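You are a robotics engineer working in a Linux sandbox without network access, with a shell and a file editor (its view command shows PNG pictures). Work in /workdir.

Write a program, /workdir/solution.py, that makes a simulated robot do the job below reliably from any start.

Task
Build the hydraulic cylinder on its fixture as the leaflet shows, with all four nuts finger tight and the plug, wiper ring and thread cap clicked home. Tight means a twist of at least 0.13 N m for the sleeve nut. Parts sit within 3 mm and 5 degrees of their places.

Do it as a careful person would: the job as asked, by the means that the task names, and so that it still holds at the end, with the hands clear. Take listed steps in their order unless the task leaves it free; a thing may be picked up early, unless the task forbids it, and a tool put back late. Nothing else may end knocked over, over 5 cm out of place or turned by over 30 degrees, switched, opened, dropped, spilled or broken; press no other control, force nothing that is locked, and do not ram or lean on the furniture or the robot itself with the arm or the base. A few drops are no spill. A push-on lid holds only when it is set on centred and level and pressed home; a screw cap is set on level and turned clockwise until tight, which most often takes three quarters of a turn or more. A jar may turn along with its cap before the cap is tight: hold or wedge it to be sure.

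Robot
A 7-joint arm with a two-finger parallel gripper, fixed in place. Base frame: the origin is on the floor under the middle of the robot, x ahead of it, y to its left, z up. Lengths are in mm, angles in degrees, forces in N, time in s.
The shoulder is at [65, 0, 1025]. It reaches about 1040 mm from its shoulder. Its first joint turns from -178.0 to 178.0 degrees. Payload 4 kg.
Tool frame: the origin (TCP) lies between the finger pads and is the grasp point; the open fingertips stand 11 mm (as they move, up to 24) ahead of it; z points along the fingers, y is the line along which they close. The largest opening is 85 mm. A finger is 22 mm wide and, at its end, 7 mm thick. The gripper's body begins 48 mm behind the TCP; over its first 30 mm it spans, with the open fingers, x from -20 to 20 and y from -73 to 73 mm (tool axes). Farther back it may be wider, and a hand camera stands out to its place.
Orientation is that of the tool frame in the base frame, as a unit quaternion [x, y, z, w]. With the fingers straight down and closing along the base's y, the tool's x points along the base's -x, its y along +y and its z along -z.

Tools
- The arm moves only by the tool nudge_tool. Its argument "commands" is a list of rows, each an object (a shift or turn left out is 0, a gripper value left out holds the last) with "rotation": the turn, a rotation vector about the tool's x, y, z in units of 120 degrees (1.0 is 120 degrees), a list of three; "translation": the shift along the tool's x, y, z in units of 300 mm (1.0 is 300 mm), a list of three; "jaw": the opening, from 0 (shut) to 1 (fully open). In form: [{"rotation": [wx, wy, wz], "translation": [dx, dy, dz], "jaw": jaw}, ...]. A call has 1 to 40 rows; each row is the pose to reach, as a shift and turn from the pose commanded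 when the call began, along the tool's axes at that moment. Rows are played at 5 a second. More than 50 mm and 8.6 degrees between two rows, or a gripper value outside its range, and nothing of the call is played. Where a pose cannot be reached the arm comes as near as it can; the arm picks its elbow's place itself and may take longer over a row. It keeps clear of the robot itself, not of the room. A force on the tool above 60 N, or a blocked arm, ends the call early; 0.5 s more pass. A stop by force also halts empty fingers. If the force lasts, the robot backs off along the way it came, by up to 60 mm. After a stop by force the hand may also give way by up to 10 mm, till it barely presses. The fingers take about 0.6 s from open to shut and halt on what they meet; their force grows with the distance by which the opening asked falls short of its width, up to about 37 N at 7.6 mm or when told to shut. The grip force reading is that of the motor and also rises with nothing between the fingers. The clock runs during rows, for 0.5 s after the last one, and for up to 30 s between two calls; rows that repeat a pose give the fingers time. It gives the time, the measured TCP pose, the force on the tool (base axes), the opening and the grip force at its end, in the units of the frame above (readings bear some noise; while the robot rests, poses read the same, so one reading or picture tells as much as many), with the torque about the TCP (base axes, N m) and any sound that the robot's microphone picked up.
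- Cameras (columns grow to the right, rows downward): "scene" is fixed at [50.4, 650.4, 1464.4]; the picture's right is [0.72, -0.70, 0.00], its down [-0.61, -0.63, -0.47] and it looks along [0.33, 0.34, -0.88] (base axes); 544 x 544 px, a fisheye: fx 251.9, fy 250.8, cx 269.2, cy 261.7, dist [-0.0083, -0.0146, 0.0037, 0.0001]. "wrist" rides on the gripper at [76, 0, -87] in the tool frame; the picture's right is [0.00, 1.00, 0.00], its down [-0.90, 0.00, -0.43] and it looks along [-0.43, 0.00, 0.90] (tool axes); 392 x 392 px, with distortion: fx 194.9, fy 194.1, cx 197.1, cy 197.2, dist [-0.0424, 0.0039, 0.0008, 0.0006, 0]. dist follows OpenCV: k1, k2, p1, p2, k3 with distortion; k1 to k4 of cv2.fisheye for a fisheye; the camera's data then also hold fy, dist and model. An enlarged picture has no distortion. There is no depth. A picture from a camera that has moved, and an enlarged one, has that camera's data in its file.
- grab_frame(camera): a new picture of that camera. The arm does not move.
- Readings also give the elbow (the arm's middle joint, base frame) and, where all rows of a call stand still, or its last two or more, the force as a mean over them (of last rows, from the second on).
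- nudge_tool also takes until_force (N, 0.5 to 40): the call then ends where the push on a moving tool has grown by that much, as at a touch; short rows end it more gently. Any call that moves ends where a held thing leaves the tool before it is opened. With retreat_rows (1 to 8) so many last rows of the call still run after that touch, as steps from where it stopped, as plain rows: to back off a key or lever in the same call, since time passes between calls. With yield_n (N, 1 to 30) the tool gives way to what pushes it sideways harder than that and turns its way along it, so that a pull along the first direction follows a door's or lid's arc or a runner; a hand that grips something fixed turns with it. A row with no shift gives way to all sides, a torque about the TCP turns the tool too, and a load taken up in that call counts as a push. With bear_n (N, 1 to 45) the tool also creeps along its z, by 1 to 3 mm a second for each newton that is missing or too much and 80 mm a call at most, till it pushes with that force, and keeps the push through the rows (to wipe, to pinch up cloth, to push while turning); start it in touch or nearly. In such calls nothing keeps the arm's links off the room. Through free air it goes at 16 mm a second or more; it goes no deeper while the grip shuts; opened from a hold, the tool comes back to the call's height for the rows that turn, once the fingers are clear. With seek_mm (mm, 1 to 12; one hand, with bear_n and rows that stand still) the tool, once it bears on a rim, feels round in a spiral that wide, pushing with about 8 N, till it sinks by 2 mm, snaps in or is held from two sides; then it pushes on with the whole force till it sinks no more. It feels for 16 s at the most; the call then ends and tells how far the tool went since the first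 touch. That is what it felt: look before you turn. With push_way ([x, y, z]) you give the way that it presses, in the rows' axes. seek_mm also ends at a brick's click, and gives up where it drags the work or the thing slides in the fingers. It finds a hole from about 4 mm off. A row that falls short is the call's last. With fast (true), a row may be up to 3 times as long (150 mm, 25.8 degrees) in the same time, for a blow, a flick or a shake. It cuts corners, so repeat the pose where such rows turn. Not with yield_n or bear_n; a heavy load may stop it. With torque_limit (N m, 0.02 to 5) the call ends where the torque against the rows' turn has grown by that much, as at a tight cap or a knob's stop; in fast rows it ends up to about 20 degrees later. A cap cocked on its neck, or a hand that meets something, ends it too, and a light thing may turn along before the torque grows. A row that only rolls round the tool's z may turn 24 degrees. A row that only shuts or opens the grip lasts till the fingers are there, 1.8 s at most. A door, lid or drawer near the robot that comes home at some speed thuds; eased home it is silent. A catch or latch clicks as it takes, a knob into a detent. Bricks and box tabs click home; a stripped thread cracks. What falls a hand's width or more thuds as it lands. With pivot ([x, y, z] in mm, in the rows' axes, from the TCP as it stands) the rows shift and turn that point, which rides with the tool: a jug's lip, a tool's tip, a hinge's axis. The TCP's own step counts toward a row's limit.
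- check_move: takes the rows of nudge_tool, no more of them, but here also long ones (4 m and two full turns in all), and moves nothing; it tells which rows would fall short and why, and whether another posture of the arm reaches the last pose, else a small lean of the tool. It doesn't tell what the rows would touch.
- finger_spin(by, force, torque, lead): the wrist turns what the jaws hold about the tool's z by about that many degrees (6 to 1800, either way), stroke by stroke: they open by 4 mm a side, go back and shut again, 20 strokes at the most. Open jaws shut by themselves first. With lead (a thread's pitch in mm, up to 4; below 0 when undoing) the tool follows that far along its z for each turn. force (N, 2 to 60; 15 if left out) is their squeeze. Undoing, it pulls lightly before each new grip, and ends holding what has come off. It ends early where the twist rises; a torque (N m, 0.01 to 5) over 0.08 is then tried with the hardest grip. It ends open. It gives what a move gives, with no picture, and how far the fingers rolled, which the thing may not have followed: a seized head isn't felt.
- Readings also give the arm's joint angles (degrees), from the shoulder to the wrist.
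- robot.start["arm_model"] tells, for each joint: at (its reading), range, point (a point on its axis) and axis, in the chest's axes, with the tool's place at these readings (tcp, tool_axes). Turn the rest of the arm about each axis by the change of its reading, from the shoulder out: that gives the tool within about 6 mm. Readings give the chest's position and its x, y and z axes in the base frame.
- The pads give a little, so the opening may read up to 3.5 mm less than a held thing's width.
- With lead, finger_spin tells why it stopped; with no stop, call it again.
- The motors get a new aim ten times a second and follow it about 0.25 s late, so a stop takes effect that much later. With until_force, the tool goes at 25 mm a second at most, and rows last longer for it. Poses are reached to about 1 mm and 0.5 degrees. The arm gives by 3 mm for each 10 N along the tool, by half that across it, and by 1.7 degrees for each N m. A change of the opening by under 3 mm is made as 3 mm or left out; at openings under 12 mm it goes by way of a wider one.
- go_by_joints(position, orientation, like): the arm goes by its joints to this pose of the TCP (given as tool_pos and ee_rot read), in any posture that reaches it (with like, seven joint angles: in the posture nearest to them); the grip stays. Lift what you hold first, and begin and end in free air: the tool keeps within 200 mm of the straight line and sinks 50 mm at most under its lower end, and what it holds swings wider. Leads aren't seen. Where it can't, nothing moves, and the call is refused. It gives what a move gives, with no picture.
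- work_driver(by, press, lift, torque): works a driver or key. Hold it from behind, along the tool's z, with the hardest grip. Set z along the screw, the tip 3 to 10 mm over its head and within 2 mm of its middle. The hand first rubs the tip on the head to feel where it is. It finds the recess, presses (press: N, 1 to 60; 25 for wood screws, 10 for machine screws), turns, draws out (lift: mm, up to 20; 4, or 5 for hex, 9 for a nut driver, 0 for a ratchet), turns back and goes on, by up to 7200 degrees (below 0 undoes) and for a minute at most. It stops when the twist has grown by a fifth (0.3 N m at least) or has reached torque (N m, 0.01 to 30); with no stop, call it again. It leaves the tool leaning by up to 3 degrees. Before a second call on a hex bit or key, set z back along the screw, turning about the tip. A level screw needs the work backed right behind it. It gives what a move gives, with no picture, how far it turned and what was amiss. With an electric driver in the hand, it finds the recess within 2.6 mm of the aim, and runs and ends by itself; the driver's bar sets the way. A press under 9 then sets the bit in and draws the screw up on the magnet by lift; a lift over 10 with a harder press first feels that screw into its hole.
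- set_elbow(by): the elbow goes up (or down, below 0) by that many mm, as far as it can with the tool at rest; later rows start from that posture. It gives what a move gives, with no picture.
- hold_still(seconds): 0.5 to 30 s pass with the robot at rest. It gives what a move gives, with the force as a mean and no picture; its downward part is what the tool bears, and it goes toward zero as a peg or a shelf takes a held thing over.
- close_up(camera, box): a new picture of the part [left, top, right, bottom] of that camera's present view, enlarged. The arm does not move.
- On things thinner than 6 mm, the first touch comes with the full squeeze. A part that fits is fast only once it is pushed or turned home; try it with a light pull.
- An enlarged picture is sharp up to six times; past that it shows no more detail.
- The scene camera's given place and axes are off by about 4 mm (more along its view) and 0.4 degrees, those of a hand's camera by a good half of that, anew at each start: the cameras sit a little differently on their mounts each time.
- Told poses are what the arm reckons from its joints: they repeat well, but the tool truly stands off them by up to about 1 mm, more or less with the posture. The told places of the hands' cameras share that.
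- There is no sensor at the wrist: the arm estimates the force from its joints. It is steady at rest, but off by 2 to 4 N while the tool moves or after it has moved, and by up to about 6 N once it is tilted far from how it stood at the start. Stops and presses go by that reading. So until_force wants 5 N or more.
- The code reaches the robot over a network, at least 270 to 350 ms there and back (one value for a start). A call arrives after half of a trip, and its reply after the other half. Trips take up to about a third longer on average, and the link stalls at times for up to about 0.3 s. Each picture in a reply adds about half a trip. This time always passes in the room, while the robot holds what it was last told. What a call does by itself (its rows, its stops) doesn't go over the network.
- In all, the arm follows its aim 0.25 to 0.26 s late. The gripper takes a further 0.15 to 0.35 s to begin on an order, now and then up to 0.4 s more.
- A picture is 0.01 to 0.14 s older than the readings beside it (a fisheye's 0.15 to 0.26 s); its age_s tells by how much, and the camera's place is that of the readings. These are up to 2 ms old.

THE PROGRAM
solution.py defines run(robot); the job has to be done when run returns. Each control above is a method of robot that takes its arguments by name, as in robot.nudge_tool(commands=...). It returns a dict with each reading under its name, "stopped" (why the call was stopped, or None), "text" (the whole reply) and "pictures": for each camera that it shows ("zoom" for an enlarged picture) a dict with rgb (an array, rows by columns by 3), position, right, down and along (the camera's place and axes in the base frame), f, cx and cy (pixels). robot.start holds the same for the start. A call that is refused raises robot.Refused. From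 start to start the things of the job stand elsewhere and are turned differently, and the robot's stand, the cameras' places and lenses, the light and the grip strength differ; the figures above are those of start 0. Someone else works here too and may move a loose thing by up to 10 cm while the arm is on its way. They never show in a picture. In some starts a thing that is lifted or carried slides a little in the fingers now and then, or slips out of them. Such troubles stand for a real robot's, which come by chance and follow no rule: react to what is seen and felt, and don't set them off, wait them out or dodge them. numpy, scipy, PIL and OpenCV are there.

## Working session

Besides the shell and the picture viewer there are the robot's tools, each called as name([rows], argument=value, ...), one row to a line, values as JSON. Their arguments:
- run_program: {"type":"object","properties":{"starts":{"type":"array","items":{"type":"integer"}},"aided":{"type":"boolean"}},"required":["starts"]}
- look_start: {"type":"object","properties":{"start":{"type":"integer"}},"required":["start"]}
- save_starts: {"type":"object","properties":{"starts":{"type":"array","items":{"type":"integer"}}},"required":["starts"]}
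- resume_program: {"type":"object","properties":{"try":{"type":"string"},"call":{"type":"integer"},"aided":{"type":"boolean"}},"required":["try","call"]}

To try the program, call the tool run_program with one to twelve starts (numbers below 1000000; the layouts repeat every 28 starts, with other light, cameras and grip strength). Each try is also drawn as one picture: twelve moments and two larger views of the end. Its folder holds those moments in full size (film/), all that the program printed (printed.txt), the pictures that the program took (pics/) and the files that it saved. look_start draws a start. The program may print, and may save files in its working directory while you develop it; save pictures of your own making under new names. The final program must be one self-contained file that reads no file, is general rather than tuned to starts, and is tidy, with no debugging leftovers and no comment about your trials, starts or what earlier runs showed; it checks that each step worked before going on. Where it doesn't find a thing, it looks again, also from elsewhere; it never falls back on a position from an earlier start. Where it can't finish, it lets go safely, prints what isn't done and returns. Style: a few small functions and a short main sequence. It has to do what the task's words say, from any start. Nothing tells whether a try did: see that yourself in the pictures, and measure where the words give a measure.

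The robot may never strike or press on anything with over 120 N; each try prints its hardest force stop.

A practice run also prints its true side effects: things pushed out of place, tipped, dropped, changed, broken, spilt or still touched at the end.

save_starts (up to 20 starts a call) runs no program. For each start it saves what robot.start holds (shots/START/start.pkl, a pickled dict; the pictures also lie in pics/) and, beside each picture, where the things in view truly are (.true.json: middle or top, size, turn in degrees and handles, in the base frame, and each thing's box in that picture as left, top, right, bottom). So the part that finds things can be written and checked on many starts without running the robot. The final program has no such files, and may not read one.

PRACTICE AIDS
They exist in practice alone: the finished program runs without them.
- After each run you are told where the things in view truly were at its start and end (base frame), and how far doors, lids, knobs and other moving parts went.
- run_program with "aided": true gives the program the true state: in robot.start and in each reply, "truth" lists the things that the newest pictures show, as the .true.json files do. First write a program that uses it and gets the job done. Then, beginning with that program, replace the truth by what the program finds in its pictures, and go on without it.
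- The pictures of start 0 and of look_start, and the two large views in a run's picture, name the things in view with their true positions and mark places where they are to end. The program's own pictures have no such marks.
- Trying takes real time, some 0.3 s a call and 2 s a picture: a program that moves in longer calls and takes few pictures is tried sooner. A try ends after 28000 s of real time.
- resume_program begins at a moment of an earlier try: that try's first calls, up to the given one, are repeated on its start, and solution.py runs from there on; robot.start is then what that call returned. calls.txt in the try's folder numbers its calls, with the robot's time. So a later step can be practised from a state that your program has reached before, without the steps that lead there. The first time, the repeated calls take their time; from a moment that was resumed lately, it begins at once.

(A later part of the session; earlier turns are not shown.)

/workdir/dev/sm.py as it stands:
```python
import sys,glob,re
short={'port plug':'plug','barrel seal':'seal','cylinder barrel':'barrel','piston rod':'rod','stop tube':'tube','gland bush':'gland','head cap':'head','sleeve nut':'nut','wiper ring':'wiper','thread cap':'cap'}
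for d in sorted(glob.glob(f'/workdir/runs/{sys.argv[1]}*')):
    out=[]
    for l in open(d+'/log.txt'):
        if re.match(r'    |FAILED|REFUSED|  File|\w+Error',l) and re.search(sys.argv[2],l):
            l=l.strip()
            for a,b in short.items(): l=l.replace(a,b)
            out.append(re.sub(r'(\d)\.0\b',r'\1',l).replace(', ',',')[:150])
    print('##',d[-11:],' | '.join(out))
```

```bash
cd /workdir && ls && wc -l src/*.py && python3 dev/sm.py 031 'DROPPED|RECOV|FAIL|LOST|SHORT' | head -120
```

```text
dev
pics
runs
shots
solution.py
src
src_v1
src_v2
start0
v
  241 src/a_geometry.py
  140 src/b_vision.py
  179 src/c_arm.py
   88 src/d_find.py
   85 src/d_parts.py
  128 src/e_bench.py
  230 src/f_handle.py
  238 src/g_build.py
 1329 total
## 031_start69 DROPPED rod [-0,-1,163] -> [([2,4,113],0)] | FAILED rod the rod was not found | DROPPED gland [-0,0,166] -> [([59,170,10],0)] | LOST gland the gland slipped out | RECOVERED gland | DROPPED nut [30,31,163] -> [([154,-30,10],90)] | SHORT | SHORT | FAILED nut the arm fell short of a pose | DROPPED tube [0,-2,164] -> [([-267,309,-719],104)] | FAILED tube the tube was not found
## 031_start70 DROPPED barrel [-0,-0,166] -> [([-489,85,25],90)] | FAILED barrel there is no room to take the barrel | DROPPED rod [-75,-17,162] -> [([-234,-66,14],96)] | RECOVERED rod | DROPPED gland [-1,1,167] -> [([-17,-123,9],0)] | RECOVERED gland | DROPPED head [161,22,191] -> [([230,25,14],0)] | RECOVERED head
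## 031_start71 FAILED barrel the barrel is not where it was | DROPPED rod [-1,-1,163] -> [([-192,-42,15],96)] | LOST rod the rod slipped out | LOST rod the rod slipped out | RECOVERED rod | DROPPED head [-0,0,190] -> [([-73,-177,15],180)] | FAILED head the head was not found | DROPPED gland [-18,-27,166] -> [([224,-464,-685],180)] | FAILED gland the gland was not found
## 031_start72 DROPPED nut [29,30,162] -> [([72,27,20],0)] | RECOVERED nut | DROPPED wiper [21,-36,164] -> [] | FAILED wiper the wiper was not found | DROPPED rod [-108,-7,163] -> [([-144,88,14],96)] | FAILED rod the rod was not found | FAILED barrel the barrel is not where it was
## 031_start73 DROPPED rod [-0,-0,164] -> [([130,-18,18],101)] | RECOVERED rod | DROPPED head [89,71,190] -> [([145,114,14],0)] | RECOVERED head | DROPPED barrel [0,1,166] -> [([-251,37,24],90)] | RECOVERED barrel | DROPPED cap [-0,0,162] -> [([-12,-167,9],0)] | RECOVERED cap
## 031_start74 DROPPED plug [82,-1,162] -> [([154,-35,11],90)] | RECOVERED plug | DROPPED gland [-190,-8,167] -> [([-212,-2,10],0)] | RECOVERED gland | DROPPED wiper [283,32,165] -> [([342,17,6],0)] | RECOVERED wiper | DROPPED seal [-21,-0,187] -> [([-38,-28,31],30)] | FAILED seal the seal was not found
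## 031_start75 DROPPED gland [-1,-1,166] -> [([-4,440,-715],90)] | FAILED gland the gland was not found | DROPPED wiper [-0,1,165] -> [([117,93,5],180)] | RECOVERED wiper | DROPPED head [-1,0,190] -> [([246,291,14],180)] | FAILED head the head was not found | DROPPED rod [-28,24,164] -> [([-192,93,14],96)] | LOST rod the rod slipped out | RECOVERED rod
## 031_start76 DROPPED barrel [-1,1,169] -> [([-135,238,25],90)] | RECOVERED barrel | DROPPED wiper [159,-18,165] -> [([373,-21,5],0)] | RECOVERED wiper | DROPPED head [59,32,191] -> [([171,90,14],180)] | FAILED head the head was not found | DROPPED nut [219,39,163] -> [([234,242,9],90)] | RECOVERED nut
```

```bash
cd /workdir && cat src/a_geometry.py src/b_vision.py src/c_arm.py
```

```text
"""Builds the hydraulic cylinder on its fixture, in the order of the leaflet.

Poses are 4x4 matrices in the base frame (mm). A part's frame sits in the middle of its foot,
z along its axis. Parts are found by matching their outlines to the wrist camera's pictures.
"""
import re
from dataclasses import dataclass
from itertools import product

import cv2
import numpy as np
from numpy.linalg import inv, norm
from scipy.optimize import least_squares
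from scipy.spatial import cKDTree
from scipy.spatial.transform import Rotation


class Failed(Exception):
    """A step did not work out."""


class Lost(Failed):
    """A part is not where it should be, in the fingers or on the bench."""


# ---------------------------------------------------------------- poses

def frame(position=(0, 0, 0), turn=(0, 0, 0)):
    """A pose from a position and a rotation vector in degrees."""
    pose = np.eye(4)
    pose[:3, :3] = cv2.Rodrigues(np.radians(np.array(turn, float)))[0]
    pose[:3, 3] = position
    return pose


def upright(position, yaw=0):
    return frame(position, (0, 0, yaw))


def pointing(position, yaw, lean=0):
    """Fingers down, the camera on the side `yaw`, the fingertips leaning towards that side."""
    return upright(position, yaw) @ frame(turn=(0, -lean, 0)) @ frame(turn=(180, 0, 0))


def raised(pose, by):
    return frame((0, 0, by)) @ pose


def apply(pose, points):
    return np.asarray(points, float) @ pose[:3, :3].T + pose[:3, 3]


def turn_of(pose):
    return Rotation.from_matrix(pose[:3, :3]).as_rotvec(degrees=True)


def yaw_of(pose):
    return np.degrees(np.arctan2(pose[1, 0], pose[0, 0]))


def wrap(angle, period=360):
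    return (angle + period / 2) % period - period / 2


def direction(angle):
    angle = np.radians(angle)
    return np.stack([np.cos(angle), np.sin(angle), 0 * angle], -1)


def grid(reach, step):
    """Offsets in the plane, within `reach` of the origin."""
    ticks = np.arange(-(reach // step), reach // step + 1) * step
    points = np.stack(np.meshgrid(ticks, ticks, [0]), -1).reshape(-1, 3)
    return points[norm(points, axis=1) <= reach]


# ---------------------------------------------------------------- shapes

class Lathe:
    """A body or a bore: a round or many-sided section whose (radius, height) follow a profile."""

    def __init__(self, *profile, sides=0, at=(0, 0), squash=1, bore=False):
        self.radii, self.heights = np.array(profile, float).T
        self.sides, self.bore = sides, bore
        self.at, self.scale = np.array([*at, 0.0]), np.array([1, squash, 1])

    def holds(self, points, margin):
        local = (points - self.at) / self.scale
        if self.sides:
            distance = (local @ direction(np.arange(self.sides) * 360 / self.sides).T).max(-1)
        else:
            distance = np.hypot(local[..., 0], local[..., 1])
        below, above = (np.interp(local[..., 2] + step, self.heights, self.radii, left=-1, right=-1)
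                        for step in (-margin, margin))
        return distance < (np.minimum if margin > 0 else np.maximum)(below, above) - margin

    def rim(self, radius, height, span=0.8):
        """Points and tangents round one section, over `span` of each side."""
        if self.sides:
            count = int(np.clip(radius / 2.5, 6, 14))
            angles = np.repeat(np.arange(self.sides) * 360 / self.sides, count)
            along = np.tile(np.linspace(-span, span, count), self.sides) * np.tan(np.pi / self.sides)
        else:
            angles = np.linspace(0, 360, int(np.clip(4 * radius, 20, 60)), endpoint=False)
            along = 0 * angles
        tangents = direction(angles + 90)
        points = radius * (direction(angles) + along[:, None] * tangents) * self.scale
        return points + self.at + (0, 0, height), tangents

    def edges(self, eye):
        """Its rims, and the flanks that outline a round body as seen from `eye`."""
        found = [self.rim(*corner) for corner in zip(self.radii, self.heights)]
        toward = eye - self.at
        for i in np.flatnonzero(np.diff(self.heights) > 4) if not (self.bore or self.sides) else ():
            low, high = self.heights[i:i + 2]
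            heights = np.linspace(low, high, int(np.clip(high - low, 6, 24)))[1:-1]
            radii = np.interp(heights, self.heights, self.radii)
            for side in (-1, 1):
                graze = np.arccos(np.minimum(radii / max(norm(toward[:2]), 1e-6), 1))
                points = radii[:, None] * direction(np.degrees(np.arctan2(toward[1], toward[0]) + side * graze))
                found.append((points + self.at + heights[:, None] * (0, 0, 1), np.tile((0, 0, 1.0), (len(heights), 1))))
        return found


class Shape:
    """Bodies with bores taken out of them. It looks the same after a turn by `period` about its axis."""

    def __init__(self, *lathes, period=1):
        self.lathes, self.period = lathes, period
        self.height = max(lathe.heights[-1] for lathe in lathes)
        self.hull = np.vstack([lathe.rim(np.interp(z, lathe.heights, lathe.radii), z, 1)[0][::2]
                               for lathe in lathes if not lathe.bore
                               for z in np.r_[np.arange(lathe.heights[0], lathe.heights[-1], 8), lathe.heights - 0.01]])
        self.radius = norm(self.hull[:, :2], axis=1).max()
        self.size = np.hypot(self.radius, self.height / 2)

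    def holds(self, points):
        inside = np.zeros(points.shape[:-1], bool)
        for lathe in self.lathes:
            inside = inside & ~lathe.holds(points, -0.15) if lathe.bore else inside | lathe.holds(points, 0.15)
        return inside

    def resting(self, place, turned):
        """Its pose on a level surface with its middle over `place`, turned like the pose `turned`."""
        pose = frame(turn=turn_of(turned)) @ frame((0, 0, -self.height / 2))
        return frame(place) @ raised(pose, -apply(pose, self.hull)[:, 2].min())

    def edges(self, eye):
        """Points and tangents of the edges that the shape doesn't hide from `eye`."""
        points, tangents = map(np.vstack, zip(*(edge for lathe in self.lathes for edge in lathe.edges(eye))))
        seen = ~self.holds(sight_lines(points, eye, 2 * self.size)).any(1)
        return points[seen], tangents[seen]


def sight_lines(points, eye, length=150):
    rays = eye - points
    steps = np.r_[np.geomspace(0.4, 16, 16), np.arange(20, min(length, 150), 4)]
    return points[:, None] + (rays / norm(rays, axis=1, keepdims=True))[:, None] * steps[:, None]


TIE_RODS = ((30, 30), (-30, -30), (30, -30), (-30, 30))
PORT = (82, 0)
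FIXTURE = Shape(
    Lathe((92.5, 7.9), (92.5, 8), sides=4, at=(22.4, 0), squash=55 / 92.5),
    Lathe((40, 8), (40, 32), sides=4),
    Lathe((19.6, 32), (19.6, 41), (18.25, 44)),
    Lathe((10.5, 30), (10.5, 36.8), at=PORT),
    *(Lathe((4.8, 32), (4.8, 140.3), (4, 141.3), at=rod) for rod in TIE_RODS),
    Lathe((7, 36.7), (7, 36.8), at=PORT, bore=True))
SHAPES = {
    "port plug": Shape(Lathe((5.1, 0), (6, 1.5), (6, 9), (9.4, 9), (9.4, 20.2), (8.6, 21))),
    "barrel seal": Shape(Lathe((24.4, 0), (24.4, 5)), Lathe((20.4, 0), (20.4, 5), bore=True)),
    "cylinder barrel": Shape(Lathe((24.5, 0), (24.5, 70)), Lathe((20, 0), (20, 70), bore=True)),
    "piston rod": Shape(Lathe((19.4, 0), (19.4, 5.5), (19.4, 10.5), (19.4, 16), (8, 16), (8, 121), (6.5, 123), (4.9, 123),
                              (4.9, 135), (4.2, 136))),
    "stop tube": Shape(Lathe((14.8, 0), (14.8, 22)), Lathe((8.5, 0), (8.5, 21), (9.3, 22), bore=True)),
    "gland bush": Shape(Lathe((18.4, 0), (19.6, 3), (19.6, 8), (24.4, 8), (24.4, 17)),
                        Lathe((8.4, 0), (8.4, 16), (9.3, 17), bore=True)),
    "head cap": Shape(Lathe((40, 0), (40, 16.5), sides=4), Lathe((14, 16.5), (14, 28)),
                      Lathe((8.6, 16.5), (8.6, 28), bore=True),
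                      *(Lathe((5.5, 0), (5.5, 16.5), at=rod, bore=True) for rod in TIE_RODS), period=90),
    "sleeve nut": Shape(Lathe((8.6, 0), (8.6, 20), sides=6), Lathe((5.15, 0), (5.15, 20), bore=True), period=60),
    "wiper ring": Shape(Lathe((13, 0), (13, 10)), Lathe((8.4, 0), (8.4, 9), (9.3, 10), bore=True)),
    "thread cap": Shape(Lathe((9, 0), (9, 15), (9, 18), (8, 19)), Lathe((6.1, 0), (5, 1.1), (5, 15), bore=True)),
    "seal rest": Shape(Lathe((12, 0), (12, 12), sides=4, squash=38 / 12), period=180),
}


@dataclass(eq=False)
class Part:
    name: str
    pose: np.ndarray
    score: float = 1

    @property
    def shape(self):
        return SHAPES[self.name]

    @property
    def foot(self):
        return self.pose[:3, 3]

    @property
    def middle(self):
        return apply(self.pose, (0, 0, self.shape.height / 2))

    @property
    def yaw(self):
        x, y = self.pose[:2, 2] if self.lying else (self.pose[1, 1], -self.pose[0, 1])
        return np.degrees(np.arctan2(y, x))

    @property
    def lying(self):
        return 30 < self.tilt < 150

    @property
    def tilt(self):
        return np.degrees(np.arccos(np.clip(self.pose[2, 2], -1, 1)))

    @property
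    def hull(self):
        return apply(self.pose, self.shape.hull)


def fingertip(gap):
    """How far the fingertips stand ahead of the TCP at this opening."""
    return np.sqrt(57.15 ** 2 - (gap / 2 - 5.1) ** 2) - 32.6


def hand_boxes(gap):
    """The hand as boxes (low corner, high corner) in the tool frame."""
    y, z = gap / 2, fingertip(gap)
    finger = [((-11, y, z - 12), (11, y + 7, z)),
              ((-11, y, z - 42), (11, y + 13, z - 12)),
              ((-20, y, -56), (20, y + 34, z - 42)),
              ((-20, 0, -85), (20, max(y + 32, 64), -50))]
    mirrored = [((low[0], -high[1], low[2]), (high[0], -low[1], high[2])) for low, high in finger]
    body = [((-40, -40, -200), (40, 40, -85)), ((-65, -18, -135), (-35, 18, -78)),
            ((60, -18, -125), (102, 18, -78)), ((35, -50, -170), (85, 50, -125)), ((-55, -55, -370), (55, 55, -200))]
    return np.array(finger + mirrored + body, float)


# ---------------------------------------------------------------- pictures

class Picture:
    """An enlarged picture of the wrist camera, with the hand's pose and opening at that time."""

    def __init__(self, data, tool, gap, mount):
        self.told = np.eye(4)
        self.told[:3] = np.column_stack([data[key] for key in ("right", "down", "along", "position")])
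        self.camera, self.tool, self.gap, self.others = self.told @ mount, tool, gap, []
        self.f, self.centre = data["f"], np.array([data["cx"], data["cy"]])
        self.rgb = data["rgb"].astype(np.float32)
        self.soft = cv2.GaussianBlur(np.sqrt(self.rgb / 255), (0, 0), 0.8)

    def project(self, points, camera=None):
        local = apply(inv(self.camera if camera is None else camera), points)
        return local[..., :2] / np.maximum(local[..., 2:], 1) * self.f + self.centre

    def shows(self, pixels):
        return ((pixels > 3) & (pixels < np.array(self.rgb.shape[1::-1]) - 4)).all(-1)

    def pixels_per_mm(self, point):
        return self.f / norm(point - self.camera[:3, 3])

    def outline(self, shape, pose):
        """The shape's edges that neither it, other parts nor the fingers hide: points, and normals in the picture."""
        eye = self.camera[:3, 3]
        points, tangents = shape.edges(apply(inv(pose), eye))
        start, end = apply(inv(self.tool) @ pose, points)[:, None, None], apply(inv(self.tool), eye)
        walls = (hand_boxes(self.gap)[:8] - start) / (end - start)
        hidden = (np.maximum(walls.min(2).max(2), 0.003) < walls.max(2).min(2)).any(1)
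        for part in (part for part in self.others if part.shape is not shape):
            hidden |= part.shape.holds(sight_lines(apply(inv(part.pose) @ pose, points), apply(inv(part.pose), eye))).any(1)
        points, tangents = points[~hidden], tangents[~hidden]
        run = self.project(apply(pose, points + 0.1 * tangents)) - self.project(apply(pose, points))
        return points, run[:, ::-1] * (1, -1) / np.maximum(norm(run, axis=1, keepdims=True), 1e-9)

    def silhouette(self, shape, pose, margin=0):
        mask = np.zeros(self.rgb.shape[:2], np.uint8)
        for lathe in (lathe for lathe in shape.lathes if not lathe.bore):
            rims = [self.project(apply(pose, lathe.rim(*corner, 1)[0])) for corner in zip(lathe.radii, lathe.heights)]
            for pair in zip(rims, rims[1:]):
                cv2.fillConvexPoly(mask, cv2.convexHull(np.vstack(pair).round().astype(np.int32)), 1)
        return cv2.dilate(mask, np.ones((2 * margin + 1,) * 2)) > 0

    def ground(self, pixel, height):
        """The point at this height that the pixel shows."""
        ray = self.camera[:3, :3] @ np.r_[(pixel - self.centre) / self.f, 1]
        return self.camera[:3, 3] + ray * (height - self.camera[2, 3]) / ray[2]

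    def edge_field(self, blur):
        """Per pixel the edge's direction as cosine and sine of twice its angle, fading on weak edges."""
        dx, dy = (cv2.Sobel(self.soft, -1, *order, scale=1 / 8) for order in ((1, 0), (0, 1)))
        xx, yy, xy = (dx * dx).sum(2), (dy * dy).sum(2), (dx * dy).sum(2)
        return cv2.GaussianBlur(np.dstack([xx - yy, 2 * xy]) / (xx + yy + 0.015 ** 2)[..., None], (0, 0), blur)

    def nearest_edges(self, pixels, normals, reach):
        """Where an edge lies along each normal, and whether there is one."""
        steps = np.arange(-reach - 1, reach + 1.1, 0.5)
        line = sample(self.soft, pixels[:, None] + steps[:, None] * normals[:, None], cv2.INTER_CUBIC)
        slope, steps = norm(line[:, 2:] - line[:, :-2], axis=2), steps[2:-2]
        before, here, after = slope[:, :-2], slope[:, 1:-1], slope[:, 2:]
        appeal = ((here >= before) & (here >= after) & (here > 0.018)) * np.minimum(here, 0.06)
        best = np.arange(len(pixels)), np.argmax(appeal * np.exp(-(steps / reach) ** 2), 1)
        fraction = (after - before)[best] / np.maximum((2 * here - before - after)[best], 1e-9)
        offsets = steps[best[1]] + 0.25 * np.clip(fraction, -1, 1)
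        return pixels + offsets[:, None] * normals, (appeal[best] > 0) & self.shows(pixels)


def sample(image, pixels, how=cv2.INTER_LINEAR):
    return cv2.remap(image, pixels.astype(np.float32), None, how)


def scan(picture, shape, poses, offsets, step):
    """How well the outline agrees with the picture's edges, for each pose (rows) and shift (columns)."""
    edges = picture.edge_field(max(0.4 * step * picture.pixels_per_mm(poses[0][:3, 3]), 0.5))
    shifts = (offsets @ picture.camera[:3, :3]).T.astype(np.float32)[..., None]
    f, (cx, cy) = np.float32(picture.f), picture.centre.astype(np.float32)
    scores = np.zeros((len(poses), len(offsets)))
    for row, pose in zip(scores, poses):
        points, normals = picture.outline(shape, pose)
        if len(points):
            every = slice(None, None, len(points) // 120 + 1)
            x, y, depth = apply(inv(picture.camera) @ pose, points[every]).T.astype(np.float32)[:, None] + shifts
            nx, ny = normals[every].T
            wanted = np.c_[nx * nx - ny * ny, 2 * nx * ny].astype(np.float32)
            found = cv2.remap(edges, f * x / depth + cx, f * y / depth + cy, cv2.INTER_LINEAR)
            row[:] = found.reshape(len(offsets), -1) @ wanted.ravel() / len(wanted)
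    return scores


def best_match(pictures, shape, poses, reach, step):
    """The best of the poses, shifted sideways by `reach` at most."""
    offsets = grid(reach, step)
    scores = sum(scan(picture, shape, poses, offsets, step) for picture in pictures)
    row, column = np.unravel_index(scores.argmax(), scores.shape)
    return frame(offsets[column]) @ poses[row]


def fit(pictures, shape, pose, spread=(1, 1, 0.05, 0.01, 0.01, 3), reaches=(4, 3, 2, 1.5)):
    """Refines a pose on the edges. `spread` tells how far it may shift and turn along the base's axes.

    Returns the pose and the share of the outline that was found.
    """
    spread, middle = np.array(spread, float), apply(pose, (0, 0, shape.height / 2))

    def moved(x):
        return frame(middle + x[:3], x[3:]) @ frame(-middle) @ pose

    def misses(x):
        return np.concatenate([((picture.project(apply(moved(x), points)) - edges) * normals).sum(1)
                               for picture, points, edges, normals in matches])

    x, share = np.zeros(6), 0
    for reach in reaches:
        matches, total = [], 0
        for picture in pictures:
            points, normals = picture.outline(shape, moved(x))
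            if len(points):
                pixels = picture.project(apply(moved(x), points))
                edges, found = picture.nearest_edges(pixels, normals, reach)
                matches.append((picture, points[found], edges[found], normals[found]))
                total += max(picture.shows(pixels).sum(), 25)
        if not total:
            break
        for _ in range(3):
            miss = misses(x)
            slopes = np.array([misses(x + step) - miss for step in np.eye(6) * 1e-3]) * 1e3
            weighted = slopes / (reach ** 2 / 4 + 4 * miss ** 2)
            x = x - np.linalg.solve(weighted @ slopes.T + np.diag(spread ** -2), weighted @ miss + x / spread ** 2)
        share = (abs(misses(x)) < 1).sum() / total
    return moved(x), share


def flatten(picture, pose, half, step):
    """The picture laid onto the x-y plane of `pose`: colours, and the points they belong to."""
    x, y = np.meshgrid(*(np.arange(-size, size + step / 2, step) for size in half))
    points = apply(pose, np.dstack([x, y, 0 * x]))
    return sample(picture.rgb, picture.project(points)), points


# ---------------------------------------------------------------- the arm

SHOULDER = np.array([60, 0, 1025.0])
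UPPER_ARM, FOREARM, WRIST_LENGTH, ARM_REACH = 421, 314, 310, 716
CAMERA = frame((76, 0, -87), (0, -25.45, 0)) @ frame(turn=(0, 0, 90))
OPEN, HIGH = 85, 1080


def heading(point):
    return np.degrees(np.arctan2(point[1] - SHOULDER[1], point[0] - SHOULDER[0]))


def polar(angle, radius, height):
    return (SHOULDER[0], SHOULDER[1], height) + radius * direction(angle)


def roll(tool):
    """About the last joint's angle: the tool's yaw against the arm's heading."""
    return wrap(yaw_of(tool) - heading(apply(tool, (0, 0, -WRIST_LENGTH))))


def overreach(tool):
    """How far the pose has to come inward to be reached with a bent elbow."""
    wrist = apply(tool, (0, 0, -WRIST_LENGTH)) - SHOULDER
    return norm(wrist[:2]) - np.sqrt(ARM_REACH ** 2 - wrist[2] ** 2)


def within_reach(tool):
    inward = -direction(heading(apply(tool, (0, 0, -WRIST_LENGTH))))
    return frame(inward * max(overreach(tool), 0)) @ tool


def reachable(tool):
    """Whether the pose leaves all joints some play, with the elbow up and the wrist bent downward."""
    wrist = apply(tool, (0, 0, -WRIST_LENGTH))
    span = norm(wrist - SHOULDER)
    if overreach(tool) > 0 or span < 320 or abs(roll(tool)) > 130:
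        return False
    pitch = np.arcsin((SHOULDER[2] - wrist[2]) / span) + np.arccos((FOREARM ** 2 + span ** 2 - UPPER_ARM ** 2) / (2 * FOREARM * span))
    forearm = upright(wrist, heading(wrist)) @ frame(turn=(0, np.degrees(pitch), 0))
    ahead, _, up = (inv(forearm) @ tool)[:3, 2]
    return ahead > -0.33 and up < -0.15


def backed(tool, by):
    return within_reach(tool @ frame((0, 0, -by)))


def facing(point, yaw, lean, distance, above=0):
    """The tool pose from which the camera sees `point` so many degrees above the picture's middle."""
    tool = pointing((0, 0, 0), yaw, lean)
    return frame(point - apply(tool @ CAMERA @ frame(turn=(above, 0, 0)), (0, 0, distance))) @ tool


def between(start, end, step=45.0, turn=8.0):
    """Poses along the straight way from start to end."""
    shift, spin = end[:3, 3] - start[:3, 3], turn_of(inv(start) @ end)
    count = int(max(norm(shift) / step, norm(spin) / turn)) + 1
    return [frame(shift * i / count) @ start @ frame(turn=spin * i / count) for i in range(1, count + 1)]


def swing(start, end, wrist):
    """Poses from start to end round the robot, turning the way that the last joint, now at `wrist`, allows."""
    def split(tool):
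        level = upright((0, 0, 0), -yaw_of(tool)) @ tool @ frame(turn=(-180, 0, 0))
        return np.r_[heading(tool[:3, 3]), norm((tool[:3, 3] - SHOULDER)[:2]), tool[2, 3], 0, turn_of(level)]

    a, b = split(start), split(end)
    for values, tool, joint in ((a, start, wrist), (b, end, roll(end))):
        values[3] = values[0] + joint + wrap(yaw_of(tool) - values[0] - joint)
    change = b - a
    length = np.hypot(np.radians(change[0]) * max(a[1], b[1]), norm(change[1:3]))
    steps = np.linspace(a, b, int(max(length / 44, norm(change[3:]) / 7.8)) + 2)[1:]
    poses = [start] + [within_reach(upright(polar(*v[:3]), v[3]) @ frame(turn=v[4:]) @ frame(turn=(180, 0, 0))) for v in steps]
    return [pose for pair in zip(poses, poses[1:]) for pose in between(*pair)]


def lookout(angle):
    return pointing(polar(angle, 460, HIGH + 50), angle, 10)


class Arm:
    """Moves the robot in the base frame and takes pictures."""

    def __init__(self, robot):
        self.robot, self.model = robot, robot.start["arm_model"]
        self.lens = robot.start["pictures"]["wrist"]
        self.mount, self.clicked = np.eye(4), False
        self.note(robot.start)

    def note(self, reply, aim=None):
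        """Takes the readings. The commanded pose isn't told, so `aim` follows the measured one gently."""
        self.reply, self.gap = reply, reply["finger_gap"]
        for sound in re.findall("snap|click|pop", str(reply.get("heard"))):
            self.clicked = sound != "pop"
        self.tool = self.aim = frame(reply["tool_pos"], Rotation.from_quat(reply["ee_rot"]).as_rotvec(degrees=True))
        if aim is not None and not reply["stopped"]:
            miss = inv(aim) @ self.tool
            if norm(miss[:3, 3]) < 1.6 and norm(turn_of(miss)) < 1.5:
                self.aim = aim @ frame(0.25 * miss[:3, 3], 0.25 * turn_of(miss))
        return reply

    def posture(self, tool):
        """Joint angles that reach the pose with the elbow up."""
        def miss(angles):
            pose = np.eye(4)
            pose[:3] = np.column_stack([*self.model["tool_axes"], self.model["tcp"]])
            for angle, at, point, axis in list(zip(angles, *(self.model[key] for key in ("at", "point", "axis"))))[::-1]:
                pose = frame(point, np.multiply(axis, angle - at)) @ frame(np.negative(point)) @ pose
            off = inv(tool) @ frame(self.reply["chest position"]) @ pose
            return np.r_[off[:3, 3], 5 * turn_of(off), 0.05 * angles[2]]

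        return least_squares(miss, [heading(tool[:3, 3]), 40, 0, 70, 0, 70, roll(tool)]).x

    def unfold(self, tool):
        """Goes to a pose in free air by the joints, which puts the elbow up. False if there is no way."""
        try:
            self.note(self.robot.go_by_joints(position=tool[:3, 3].tolist(), like=self.posture(tool).tolist(),
                                              orientation=Rotation.from_matrix(tool[:3, :3]).as_quat().tolist()))
        except self.robot.Refused:
            return False
        return True

    def play(self, poses, jaw=None, **options):
        """Plays the poses as rows. False if the call was stopped."""
        while poses:
            rows = []
            for pose in poses[:40]:
                change = inv(self.aim) @ pose
                if norm(turn_of(change)) > 160:
                    break
                rows.append({"translation": (change[:3, 3] / 300).tolist(), "rotation": (turn_of(change) / 120).tolist(),
                             **({} if jaw is None else {"jaw": float(np.clip(jaw / OPEN, 0, 1))})})
            if self.note(self.robot.nudge_tool(commands=rows, **options), poses[len(rows) - 1])["stopped"]:
                return False
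            done, poses = poses[len(rows) - 1], poses[len(rows):]
            if poses and norm(turn_of(inv(done) @ self.aim)) + norm(done[:3, 3] - self.aim[:3, 3]) > 0.5:
                poses = between(self.aim, poses[0]) + poses[1:]
        return True

    def move(self, tool, step=45.0, **options):
        return self.play(between(self.aim, tool, step), **options)

    def travel(self, tool, height, jaw=None):
        """Goes up to `height`, over to the pose and down to it. Where the joints run out, it starts anew from high up."""
        for height in (height, HIGH):
            if abs(self.reply["joint angles"][2]) > 25:
                self.note(self.robot.set_elbow(by=300), self.aim)
            up, over = (within_reach(raised(pose, max(height - pose[2, 3], 0))) for pose in (self.aim, tool))
            rise = between(self.aim, up) + [up] if norm(up - self.aim) > 1 else []
            sink = between(over, tool) if over[2, 3] > tool[2, 3] + 1 else []
            if not self.play(rise + swing(up, over, self.reply["joint angles"][6]) + [over] + sink, jaw):
                raise (Lost if "left the tool" in self.reply["stopped"] else Failed)(self.reply["stopped"])
            if norm(self.tool[:3, 3] - tool[:3, 3]) < 8 and norm(turn_of(inv(tool) @ self.tool)) < 3:
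                return
            LOG('    SHORT')
            self.shift(max(HIGH - self.tool[2, 3], 0))
            self.unfold(lookout(heading(self.tool[:3, 3])))
        raise Failed("the arm fell short of a pose")

    def shift(self, height, step=20.0, **options):
        """Goes straight up or down."""
        return self.move(within_reach(raised(self.aim, height)), step, **options)

    def jaws(self, gap):
        self.play([self.aim] * 3, gap)

    def look(self, point, radius):
        """A picture of what lies within `radius` of `point`."""
        x, y, depth = apply(inv(self.tool @ CAMERA @ self.mount), point)
        slope = np.array([x, y]) / max(depth, 1)
        middle = slope * self.lens["f"] * (1 + self.lens["dist"][0] * min(slope @ slope, 2)) + (self.lens["cx"], self.lens["cy"])
        size = min(self.lens["rgb"].shape[:2])
        half = int(np.clip(radius * self.lens["f"] / max(depth, 1) * np.sqrt(1 + slope @ slope), size / 12, size / 2))
        left, top = (int(v) for v in np.clip(middle - half, 0, size - 2 * half))
        reply = self.robot.close_up(camera="wrist", box=[left, top, left + 2 * half, top + 2 * half])
        return Picture(reply["pictures"]["zoom"], self.tool, self.gap, self.mount)
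```

```bash
cd /workdir && cat src/d_find.py src/d_parts.py src/e_bench.py
```

```text
# ---------------------------------------------------------------- finding things

BENCH_HEIGHT = 740


def tones(rgb):
    """Brightness, redness and yellowness on a log scale, where the light only adds a constant."""
    red, green, blue = np.moveaxis(np.log(np.asarray(rgb, np.float32) + 6), -1, 0)
    return np.stack([(red + green + blue) / 3, red - green, green - blue], -1)


def spot_fixture(picture):
    """The fixture's rough pose in a wide picture, or None: a light block on a dark plate on wood."""
    centre = polar(heading(picture.tool[:3, 3]), 600, BENCH_HEIGHT + 20)
    rgb, points = flatten(picture, upright(centre), (560, 560), 4)
    spots = points[110:171, 110:171] - centre
    features = np.clip(tones(rgb) - np.median(tones(rgb[rgb.min(-1) > 0]), 0), -0.8, 0.8) * np.float32([1, 3, 3])
    guesses = []
    for yaw in range(0, 360, 10):
        local = apply(upright((0, 0, 0), -yaw), spots) + (0, 0, 8)
        pattern = np.zeros(spots.shape, np.float32)
        pattern[FIXTURE.lathes[0].holds(local, 0)] = (-0.5, -0.9, -0.9)
        pattern[FIXTURE.lathes[1].holds(local, 0)] = (0.4, -0.8, -0.5)
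        _, score, _, (x, y) = cv2.minMaxLoc(cv2.matchTemplate(features, pattern, cv2.TM_CCOEFF_NORMED))
        guesses.append((score, yaw, (*points[y + 30, x + 30, :2], BENCH_HEIGHT)))
    for _, yaw, position in sorted(guesses, reverse=True)[:6]:
        poses = [upright(position, yaw + turn) for turn in range(-9, 10, 3)]
        guess = best_match([picture], FIXTURE, poses, 20, 2.5)
        pose, share = fit([picture], FIXTURE, guess, (5, 5, 3, 0.01, 0.01, 3), (2, 1.5, 1.5))
        if share > 0.62:
            return pose
    return None


def search_fixture(arm):
    """The fixture's rough pose, and the hue of the wood round it."""
    for angle in (40, 75, 5, 110, -30):
        if not arm.unfold(lookout(angle)):
            arm.travel(lookout(angle), HIGH)
        picture = arm.look(apply(arm.tool @ CAMERA, (0, 0, 500)), 600)
        pose = spot_fixture(picture)
        if pose is not None:
            rgb, points = flatten(picture, pose, (250, 150), 5)
            return pose, np.median(tones(rgb[picture.shows(picture.project(points))]), 0)[1:]
    raise Failed("the fixture was not found")


def seat_camera(pictures, fixture, height_spread):
    """The fixture's pose and the camera's seat on the hand that together explain the pictures best."""
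    marks = np.array([(*rod, z) for rod in TIE_RODS for z in (32, 141)] + [(*PORT, 37), (0, 0, 44)])
    guesses = [raised(fixture, z) @ upright((0, 0, 0), yaw) for z in (-9, -6, -3, 0, 3, 6, 9) for yaw in (-2, 0, 2)]
    seen = []
    for picture in pictures:
        guess = best_match([picture], FIXTURE, guesses, 16, 1.5)
        pose, share = fit([picture], FIXTURE, guess, (3, 3, 3, 0.5, 0.5, 2))
        if share > 0.5:
            seen.append((picture, picture.project(apply(pose, marks))))
    if len(seen) < 3:
        raise Failed("the fixture could not be measured")

    def misses(x):
        points, seat = apply(fixture @ upright(x[:3], x[3]), marks), frame(x[4:7], x[7:])
        return np.concatenate([(picture.project(points, picture.told @ seat) - pixels).ravel() for picture, pixels in seen]
                              + [x[2:3] / height_spread, x[4:7] / 4, x[7:] / 0.4])

    x = least_squares(misses, np.zeros(10), loss="soft_l1", x_scale="jac").x
    LOG('calib',len(seen),x.round(2),[round(float(np.sqrt((m**2).mean())),2) for m in misses(x)[:-7].reshape(len(seen),-1)])
    for picture in pictures:
        picture.camera = picture.told @ frame(x[4:7], x[7:])
    return fixture @ upright(x[:3], x[3]), frame(x[4:7], x[7:])


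def measure_fixture(arm, fixture):
    """Refines the fixture's pose from views all round it and a touch, and learns how the camera sits on the hand."""
    middle, ahead = apply(fixture, (10, 0, 65)), heading(fixture[:3, 3])
    pictures = []
    for turn, lean, distance in ((0, 28, 240), (-145, 0, 220), (-75, 0, 220), (0, 0, 220), (75, 0, 220), (145, 0, 220)):
        arm.travel(within_reach(facing(middle, ahead + turn, lean, distance)), 0)
        pictures.append(arm.look(middle, 100))
    fixture, arm.mount = seat_camera(pictures, fixture, 10)
    spigot = pointing(apply(fixture, (0, 0, 44 + fingertip(0))), yaw_of(fixture) + 90)
    arm.travel(raised(spigot, 5), fixture[2, 3] + 180, jaw=0)
    arm.shift(-16, 1.5, until_force=8)
    felt = arm.tool[2, 3] - spigot[2, 3]
    arm.shift(30)
    fixture, arm.mount = seat_camera(pictures, *((raised(fixture, felt), 0.02) if abs(felt) < 3 else (fixture, 10)))
    return fixture


REST_HEIGHT = 12
WOOD, GREY, RED, YELLOW, BLUE = range(5)
HUES = np.array([(0, 0), (-0.21, -0.22), (0.27, -0.2), (-0.1, 0.32), (-0.45, -0.55)])
COLOURS = {"port plug": (RED,), "piston rod": (GREY, RED), "gland bush": (YELLOW, GREY), "wiper ring": (BLUE, GREY),
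           "thread cap": (YELLOW,)}
FALLEN = {"port plug": (90, 180), "cylinder barrel": (90,), "piston rod": (96,), "stop tube": (90,), "sleeve nut": (90,),
          "gland bush": (90, 180), "wiper ring": (90,), "thread cap": (90, 180)}


def colours(picture, wood):
    """Each pixel's colour, judged against the hue of the bench's wood."""
    hues = tones(cv2.GaussianBlur(picture.rgb, (0, 0), 0.8))[..., 1:] - wood
    return norm((hues[:, :, None] - HUES) * (2, 1), axis=3).argmin(2)


def filled(outline, like):
    return cv2.drawContours(np.zeros(like.shape, np.uint8), [outline], 0, 1, cv2.FILLED) > 0


def over_bench(painted):
    """The pixels within the bounds of the wood, which leaves the floor out."""
    wood = cv2.findNonZero(cv2.erode((painted == WOOD).astype(np.uint8), np.ones((9, 9))))
    return painted < 0 if wood is None else filled(cv2.convexHull(wood), painted)


def match(pictures, name, place, tilt, reach, step):
    """The part of this name and tilt that fits the pictures best, resting within `reach` of `place`."""
    shape = SHAPES[name]
    period = 360 if tilt % 180 else shape.period
    yaws = np.arange(0, period, min(np.degrees(3 / shape.size), 12))
    poses = [shape.resting(place, upright((0, 0, 0), yaw) @ frame(turn=(0, tilt, 0))) for yaw in yaws]
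    return Part(name, *fit(pictures, shape, best_match(pictures, shape, poses, reach, step)))


def attitudes(name, fallen=True):
    """The ways in which a part may rest, as (tilt, height above the bench)."""
    if name == "barrel seal":
        return [(0, 0), (0, REST_HEIGHT)]
    return [(tilt, 0) for tilt in (0, *(FALLEN.get(name, ()) if fallen else ()))]


def name_blob(picture, outline, painted, bench, wanted):
    """The part that explains a blob best, or None. Only the wanted part is also tried as fallen."""
    blob = filled(outline, painted)
    centre, radius = cv2.minEnclosingCircle(outline)
    place = picture.ground(np.array(centre), bench.level + 15)
    scale = picture.pixels_per_mm(place)
    matches = []
    for name in bench.missing() if radius < 110 * scale else ():
        shape, own = SHAPES[name], blob & np.isin(painted, COLOURS.get(name, GREY))
        if own.sum() < 25 * scale ** 2 or radius < 0.5 * shape.radius * scale:
            continue
        for tilt, height in attitudes(name, name == wanted):
            part = match([picture], name, (*place[:2], bench.level + height), tilt, radius / scale + 8, 1.5)
            shown = picture.silhouette(shape, part.pose)
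            overlap = (shown & (own | blob & (painted == WOOD))).sum() / (shown | blob).sum()
            DBG(name,tilt,part.score,overlap)
            if part.score > 0.35 and overlap > 0.15:
                matches.append(Part(name, part.pose, part.score * np.sqrt(overlap)))
    return max(matches, key=lambda part: part.score, default=None)


def spot_parts(picture, painted, bench, wanted):
    """The loose parts in a picture taken from above."""
    things, found = (painted != WOOD) & over_bench(painted), []
    for shape, pose in [(FIXTURE, bench.fixture)] + [(part.shape, part.pose) for part in bench.fitted]:
        things &= ~picture.silhouette(shape, pose, 3)
    for _ in range(40):
        outlines, _ = cv2.findContours(things.astype(np.uint8), cv2.RETR_EXTERNAL, cv2.CHAIN_APPROX_NONE)
        outline = max(outlines, key=cv2.contourArea, default=np.zeros((1, 1, 2), np.int32))
        place = picture.ground(outline.mean((0, 1)), bench.level)
        area = cv2.contourArea(outline) / picture.pixels_per_mm(place) ** 2
        if area < 60:
            break
        x, y, _ = apply(inv(bench.fixture), place)
        part = name_blob(picture, outline, painted, bench, wanted) if area < 14000 and abs(x) < 620 and abs(y) < 330 else None
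        if part is None:
            things &= ~filled(outline, things)
            continue
        things &= ~picture.silhouette(part.shape, part.pose, 3)
        if picture.shows(picture.project(part.hull)).mean() > 0.7 and (part.score > 0.35 or part.name == wanted):
            found.append(part)
    return found


# ---------------------------------------------------------------- the bench

# Views as (the hand's lean, how far above the picture's middle the thing is seen), in the order of preference.
FROM_ABOVE = [(10, 14), (0, 24), (0, 12)] + [(lean, 14) for lean in range(15, 56, 5)]
ASLANT = [(0, -8), (0, 0), (20, 35), (30, 26), (40, 16), (50, 10)]
PARTS = [name for name in SHAPES if name != "seal rest"] + ["sleeve nut"] * 3


class Bench:
    """The fixture, the parts fitted to it and the loose ones round it."""

    def __init__(self, arm):
        fixture, self.wood = search_fixture(arm)
        self.arm, self.fixture = arm, measure_fixture(arm, fixture)
        self.level = self.fixture[2, 3]
        self.loose, self.fitted, self.props, self.held, self.surveys = [], [], [], None, 0
        self.known_spots = [apply(self.fixture, FIXTURE.hull)]
        self.survey(None)

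    def missing(self):
        return [name for name in dict.fromkeys(PARTS) if sum(part.name == name for part in self.fitted) < PARTS.count(name)]

    def free_height(self, part=None):
        """The height at which the TCP passes over everything, with this part in the fingers."""
        tallest = max([self.level + FIXTURE.height] + [other.hull[:, 2].max() for other in self.fitted])
        hanging = 0 if part is None else norm(part.hull - self.arm.tool[:3, 3], axis=1).max()
        return tallest + 14 + max(26, hanging + 6)

    def face(self, point, distance, views, turn=0):
        """Goes to the first of the views that is in reach. False if none is."""
        for lean, above in views:
            view = facing(point, heading(point) + turn, lean, distance, above)
            view = raised(view, max(self.free_height() - view[2, 3], 0))
            if reachable(view):
                self.arm.travel(view, self.free_height(), OPEN)
                return True
        return False

    def inspect(self, point, radius, distance, wanted, turn=0):
        """Looks at a patch of the bench from above and notes the parts on it. Returns the wanted ones."""
        if not self.face(point, distance, FROM_ABOVE, turn):
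            return []
        picture = self.arm.look(point, radius)
        painted = colours(picture, self.wood)
        found = spot_parts(picture, painted, self, wanted)

        def outdated(old):
            shown = painted[picture.silhouette(old.shape, old.pose)]
            gone = picture.shows(picture.project(old.hull)).all() and (shown == WOOD).mean() > 0.95
            return gone or any(norm((old.middle - new.middle)[:2]) < 0.7 * (old.shape.radius + new.shape.radius) for new in found)

        self.loose = [old for old in self.loose if not outdated(old)] + found
        self.known_spots += [part.middle for part in found if part.score > 0.6]
        for seal in (part for part in found if part.name == "barrel seal" and not self.props):
            rest = match([picture], "seal rest", (*seal.middle[:2], self.level), 0, 12, 1.5)
            self.props += [rest] if rest.score > 0.5 else []
        FOUND(self,found)
        return [part for part in found if part.name == wanted]

    def survey(self, wanted):
        """Looks the whole bench over; each further time from other places."""
        columns = (-300, 20, 340) if self.surveys % 2 == 0 else (-460, -140, 180, 500)
        for x, y in [(x, -125) for x in columns] + [(x, 125) for x in columns[::-1]]:
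            self.inspect(apply(self.fixture, (x, y, 10)), 185, 470, wanted, (0, 0, 25, -25)[self.surveys % 4])
        self.surveys += 1

    def measure(self, part):
        """Settles from two close views how the part rests. False if it is no such part."""
        pictures = [look_at(self.arm, part)]
        if self.face(part.middle, 340, ASLANT):
            pictures.append(look_at(self.arm, part))
        matches = [match(pictures, part.name, (*part.middle[:2], self.level + height), tilt, 14, 1)
                   for tilt, height in attitudes(part.name)]
        best = max(matches, key=lambda guess: guess.score + 0.1 * (guess.tilt > 150))   # an underside has more edges to miss
        MEASURED(self,part,matches,best)
        part.pose = best.pose
        return best.score > 0.35

    def find(self, name):
        """A loose part of this name, freshly measured."""
        surveys = self.surveys + 4
        for _ in range(20):
            known = [part for part in self.loose if part.name == name]
            if not known and self.surveys == surveys:
                break
            if not known:
                self.survey(name)
                continue
            last = max(known, key=lambda part: part.score)
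            self.loose.remove(last)
            found = self.inspect(last.middle, 125, 330, name)
            part = min(found, key=lambda part: norm(part.middle - last.middle) - 100 * part.score, default=None)
            if part and norm(part.middle - last.middle) < 60:
                if self.measure(part):
                    return part
                self.loose.remove(part)
            elif part:
                part.score += 1
        raise Failed(f"the {name} was not found")

    def things(self, but=None):
        """Points on the fixture and on all other things but one."""
        others = [other.hull for other in self.loose + self.fitted + self.props if other is not but]
        return np.vstack([apply(self.fixture, FIXTURE.hull)] + others)

    def obstacles(self, part, near):
        """Points on what stands round `near`, other than the part. The leaflet leans behind all parts."""
        x, y, _ = apply(inv(self.fixture), near)
        across, up = (values.ravel() for values in np.meshgrid(np.arange(-300, 301, 15), np.arange(0, 290, 12)))
        leaflet = apply(self.fixture, np.c_[x + across, max(225, y + part.shape.radius + 18) + 0.26 * up, up])
        points = np.vstack([self.things(part), leaflet])
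        return points[norm((points - near)[:, :2], axis=1) < 150 + 1.2 * (points[:, 2] - self.level)]

    def free_spots(self):
        """Places between the things seen, so surely on the bench, the roomiest first."""
        outline = cv2.convexHull(np.vstack(self.known_spots)[:, :2].astype(np.float32))
        spots = apply(self.fixture, grid(450, 30))
        spots = spots[abs(norm((spots - SHOULDER)[:, :2], axis=1) - 530) < 110]
        taken = self.things()[:, :2]
        room = np.array([min(norm(taken - spot[:2], axis=1).min(), 50 + cv2.pointPolygonTest(outline, spot[:2].tolist(), True) * 2)
                         for spot in spots])
        return spots[np.argsort(-room)][:50]


def look_at(arm, part):
    return arm.look(part.middle, part.shape.size + 16)
```

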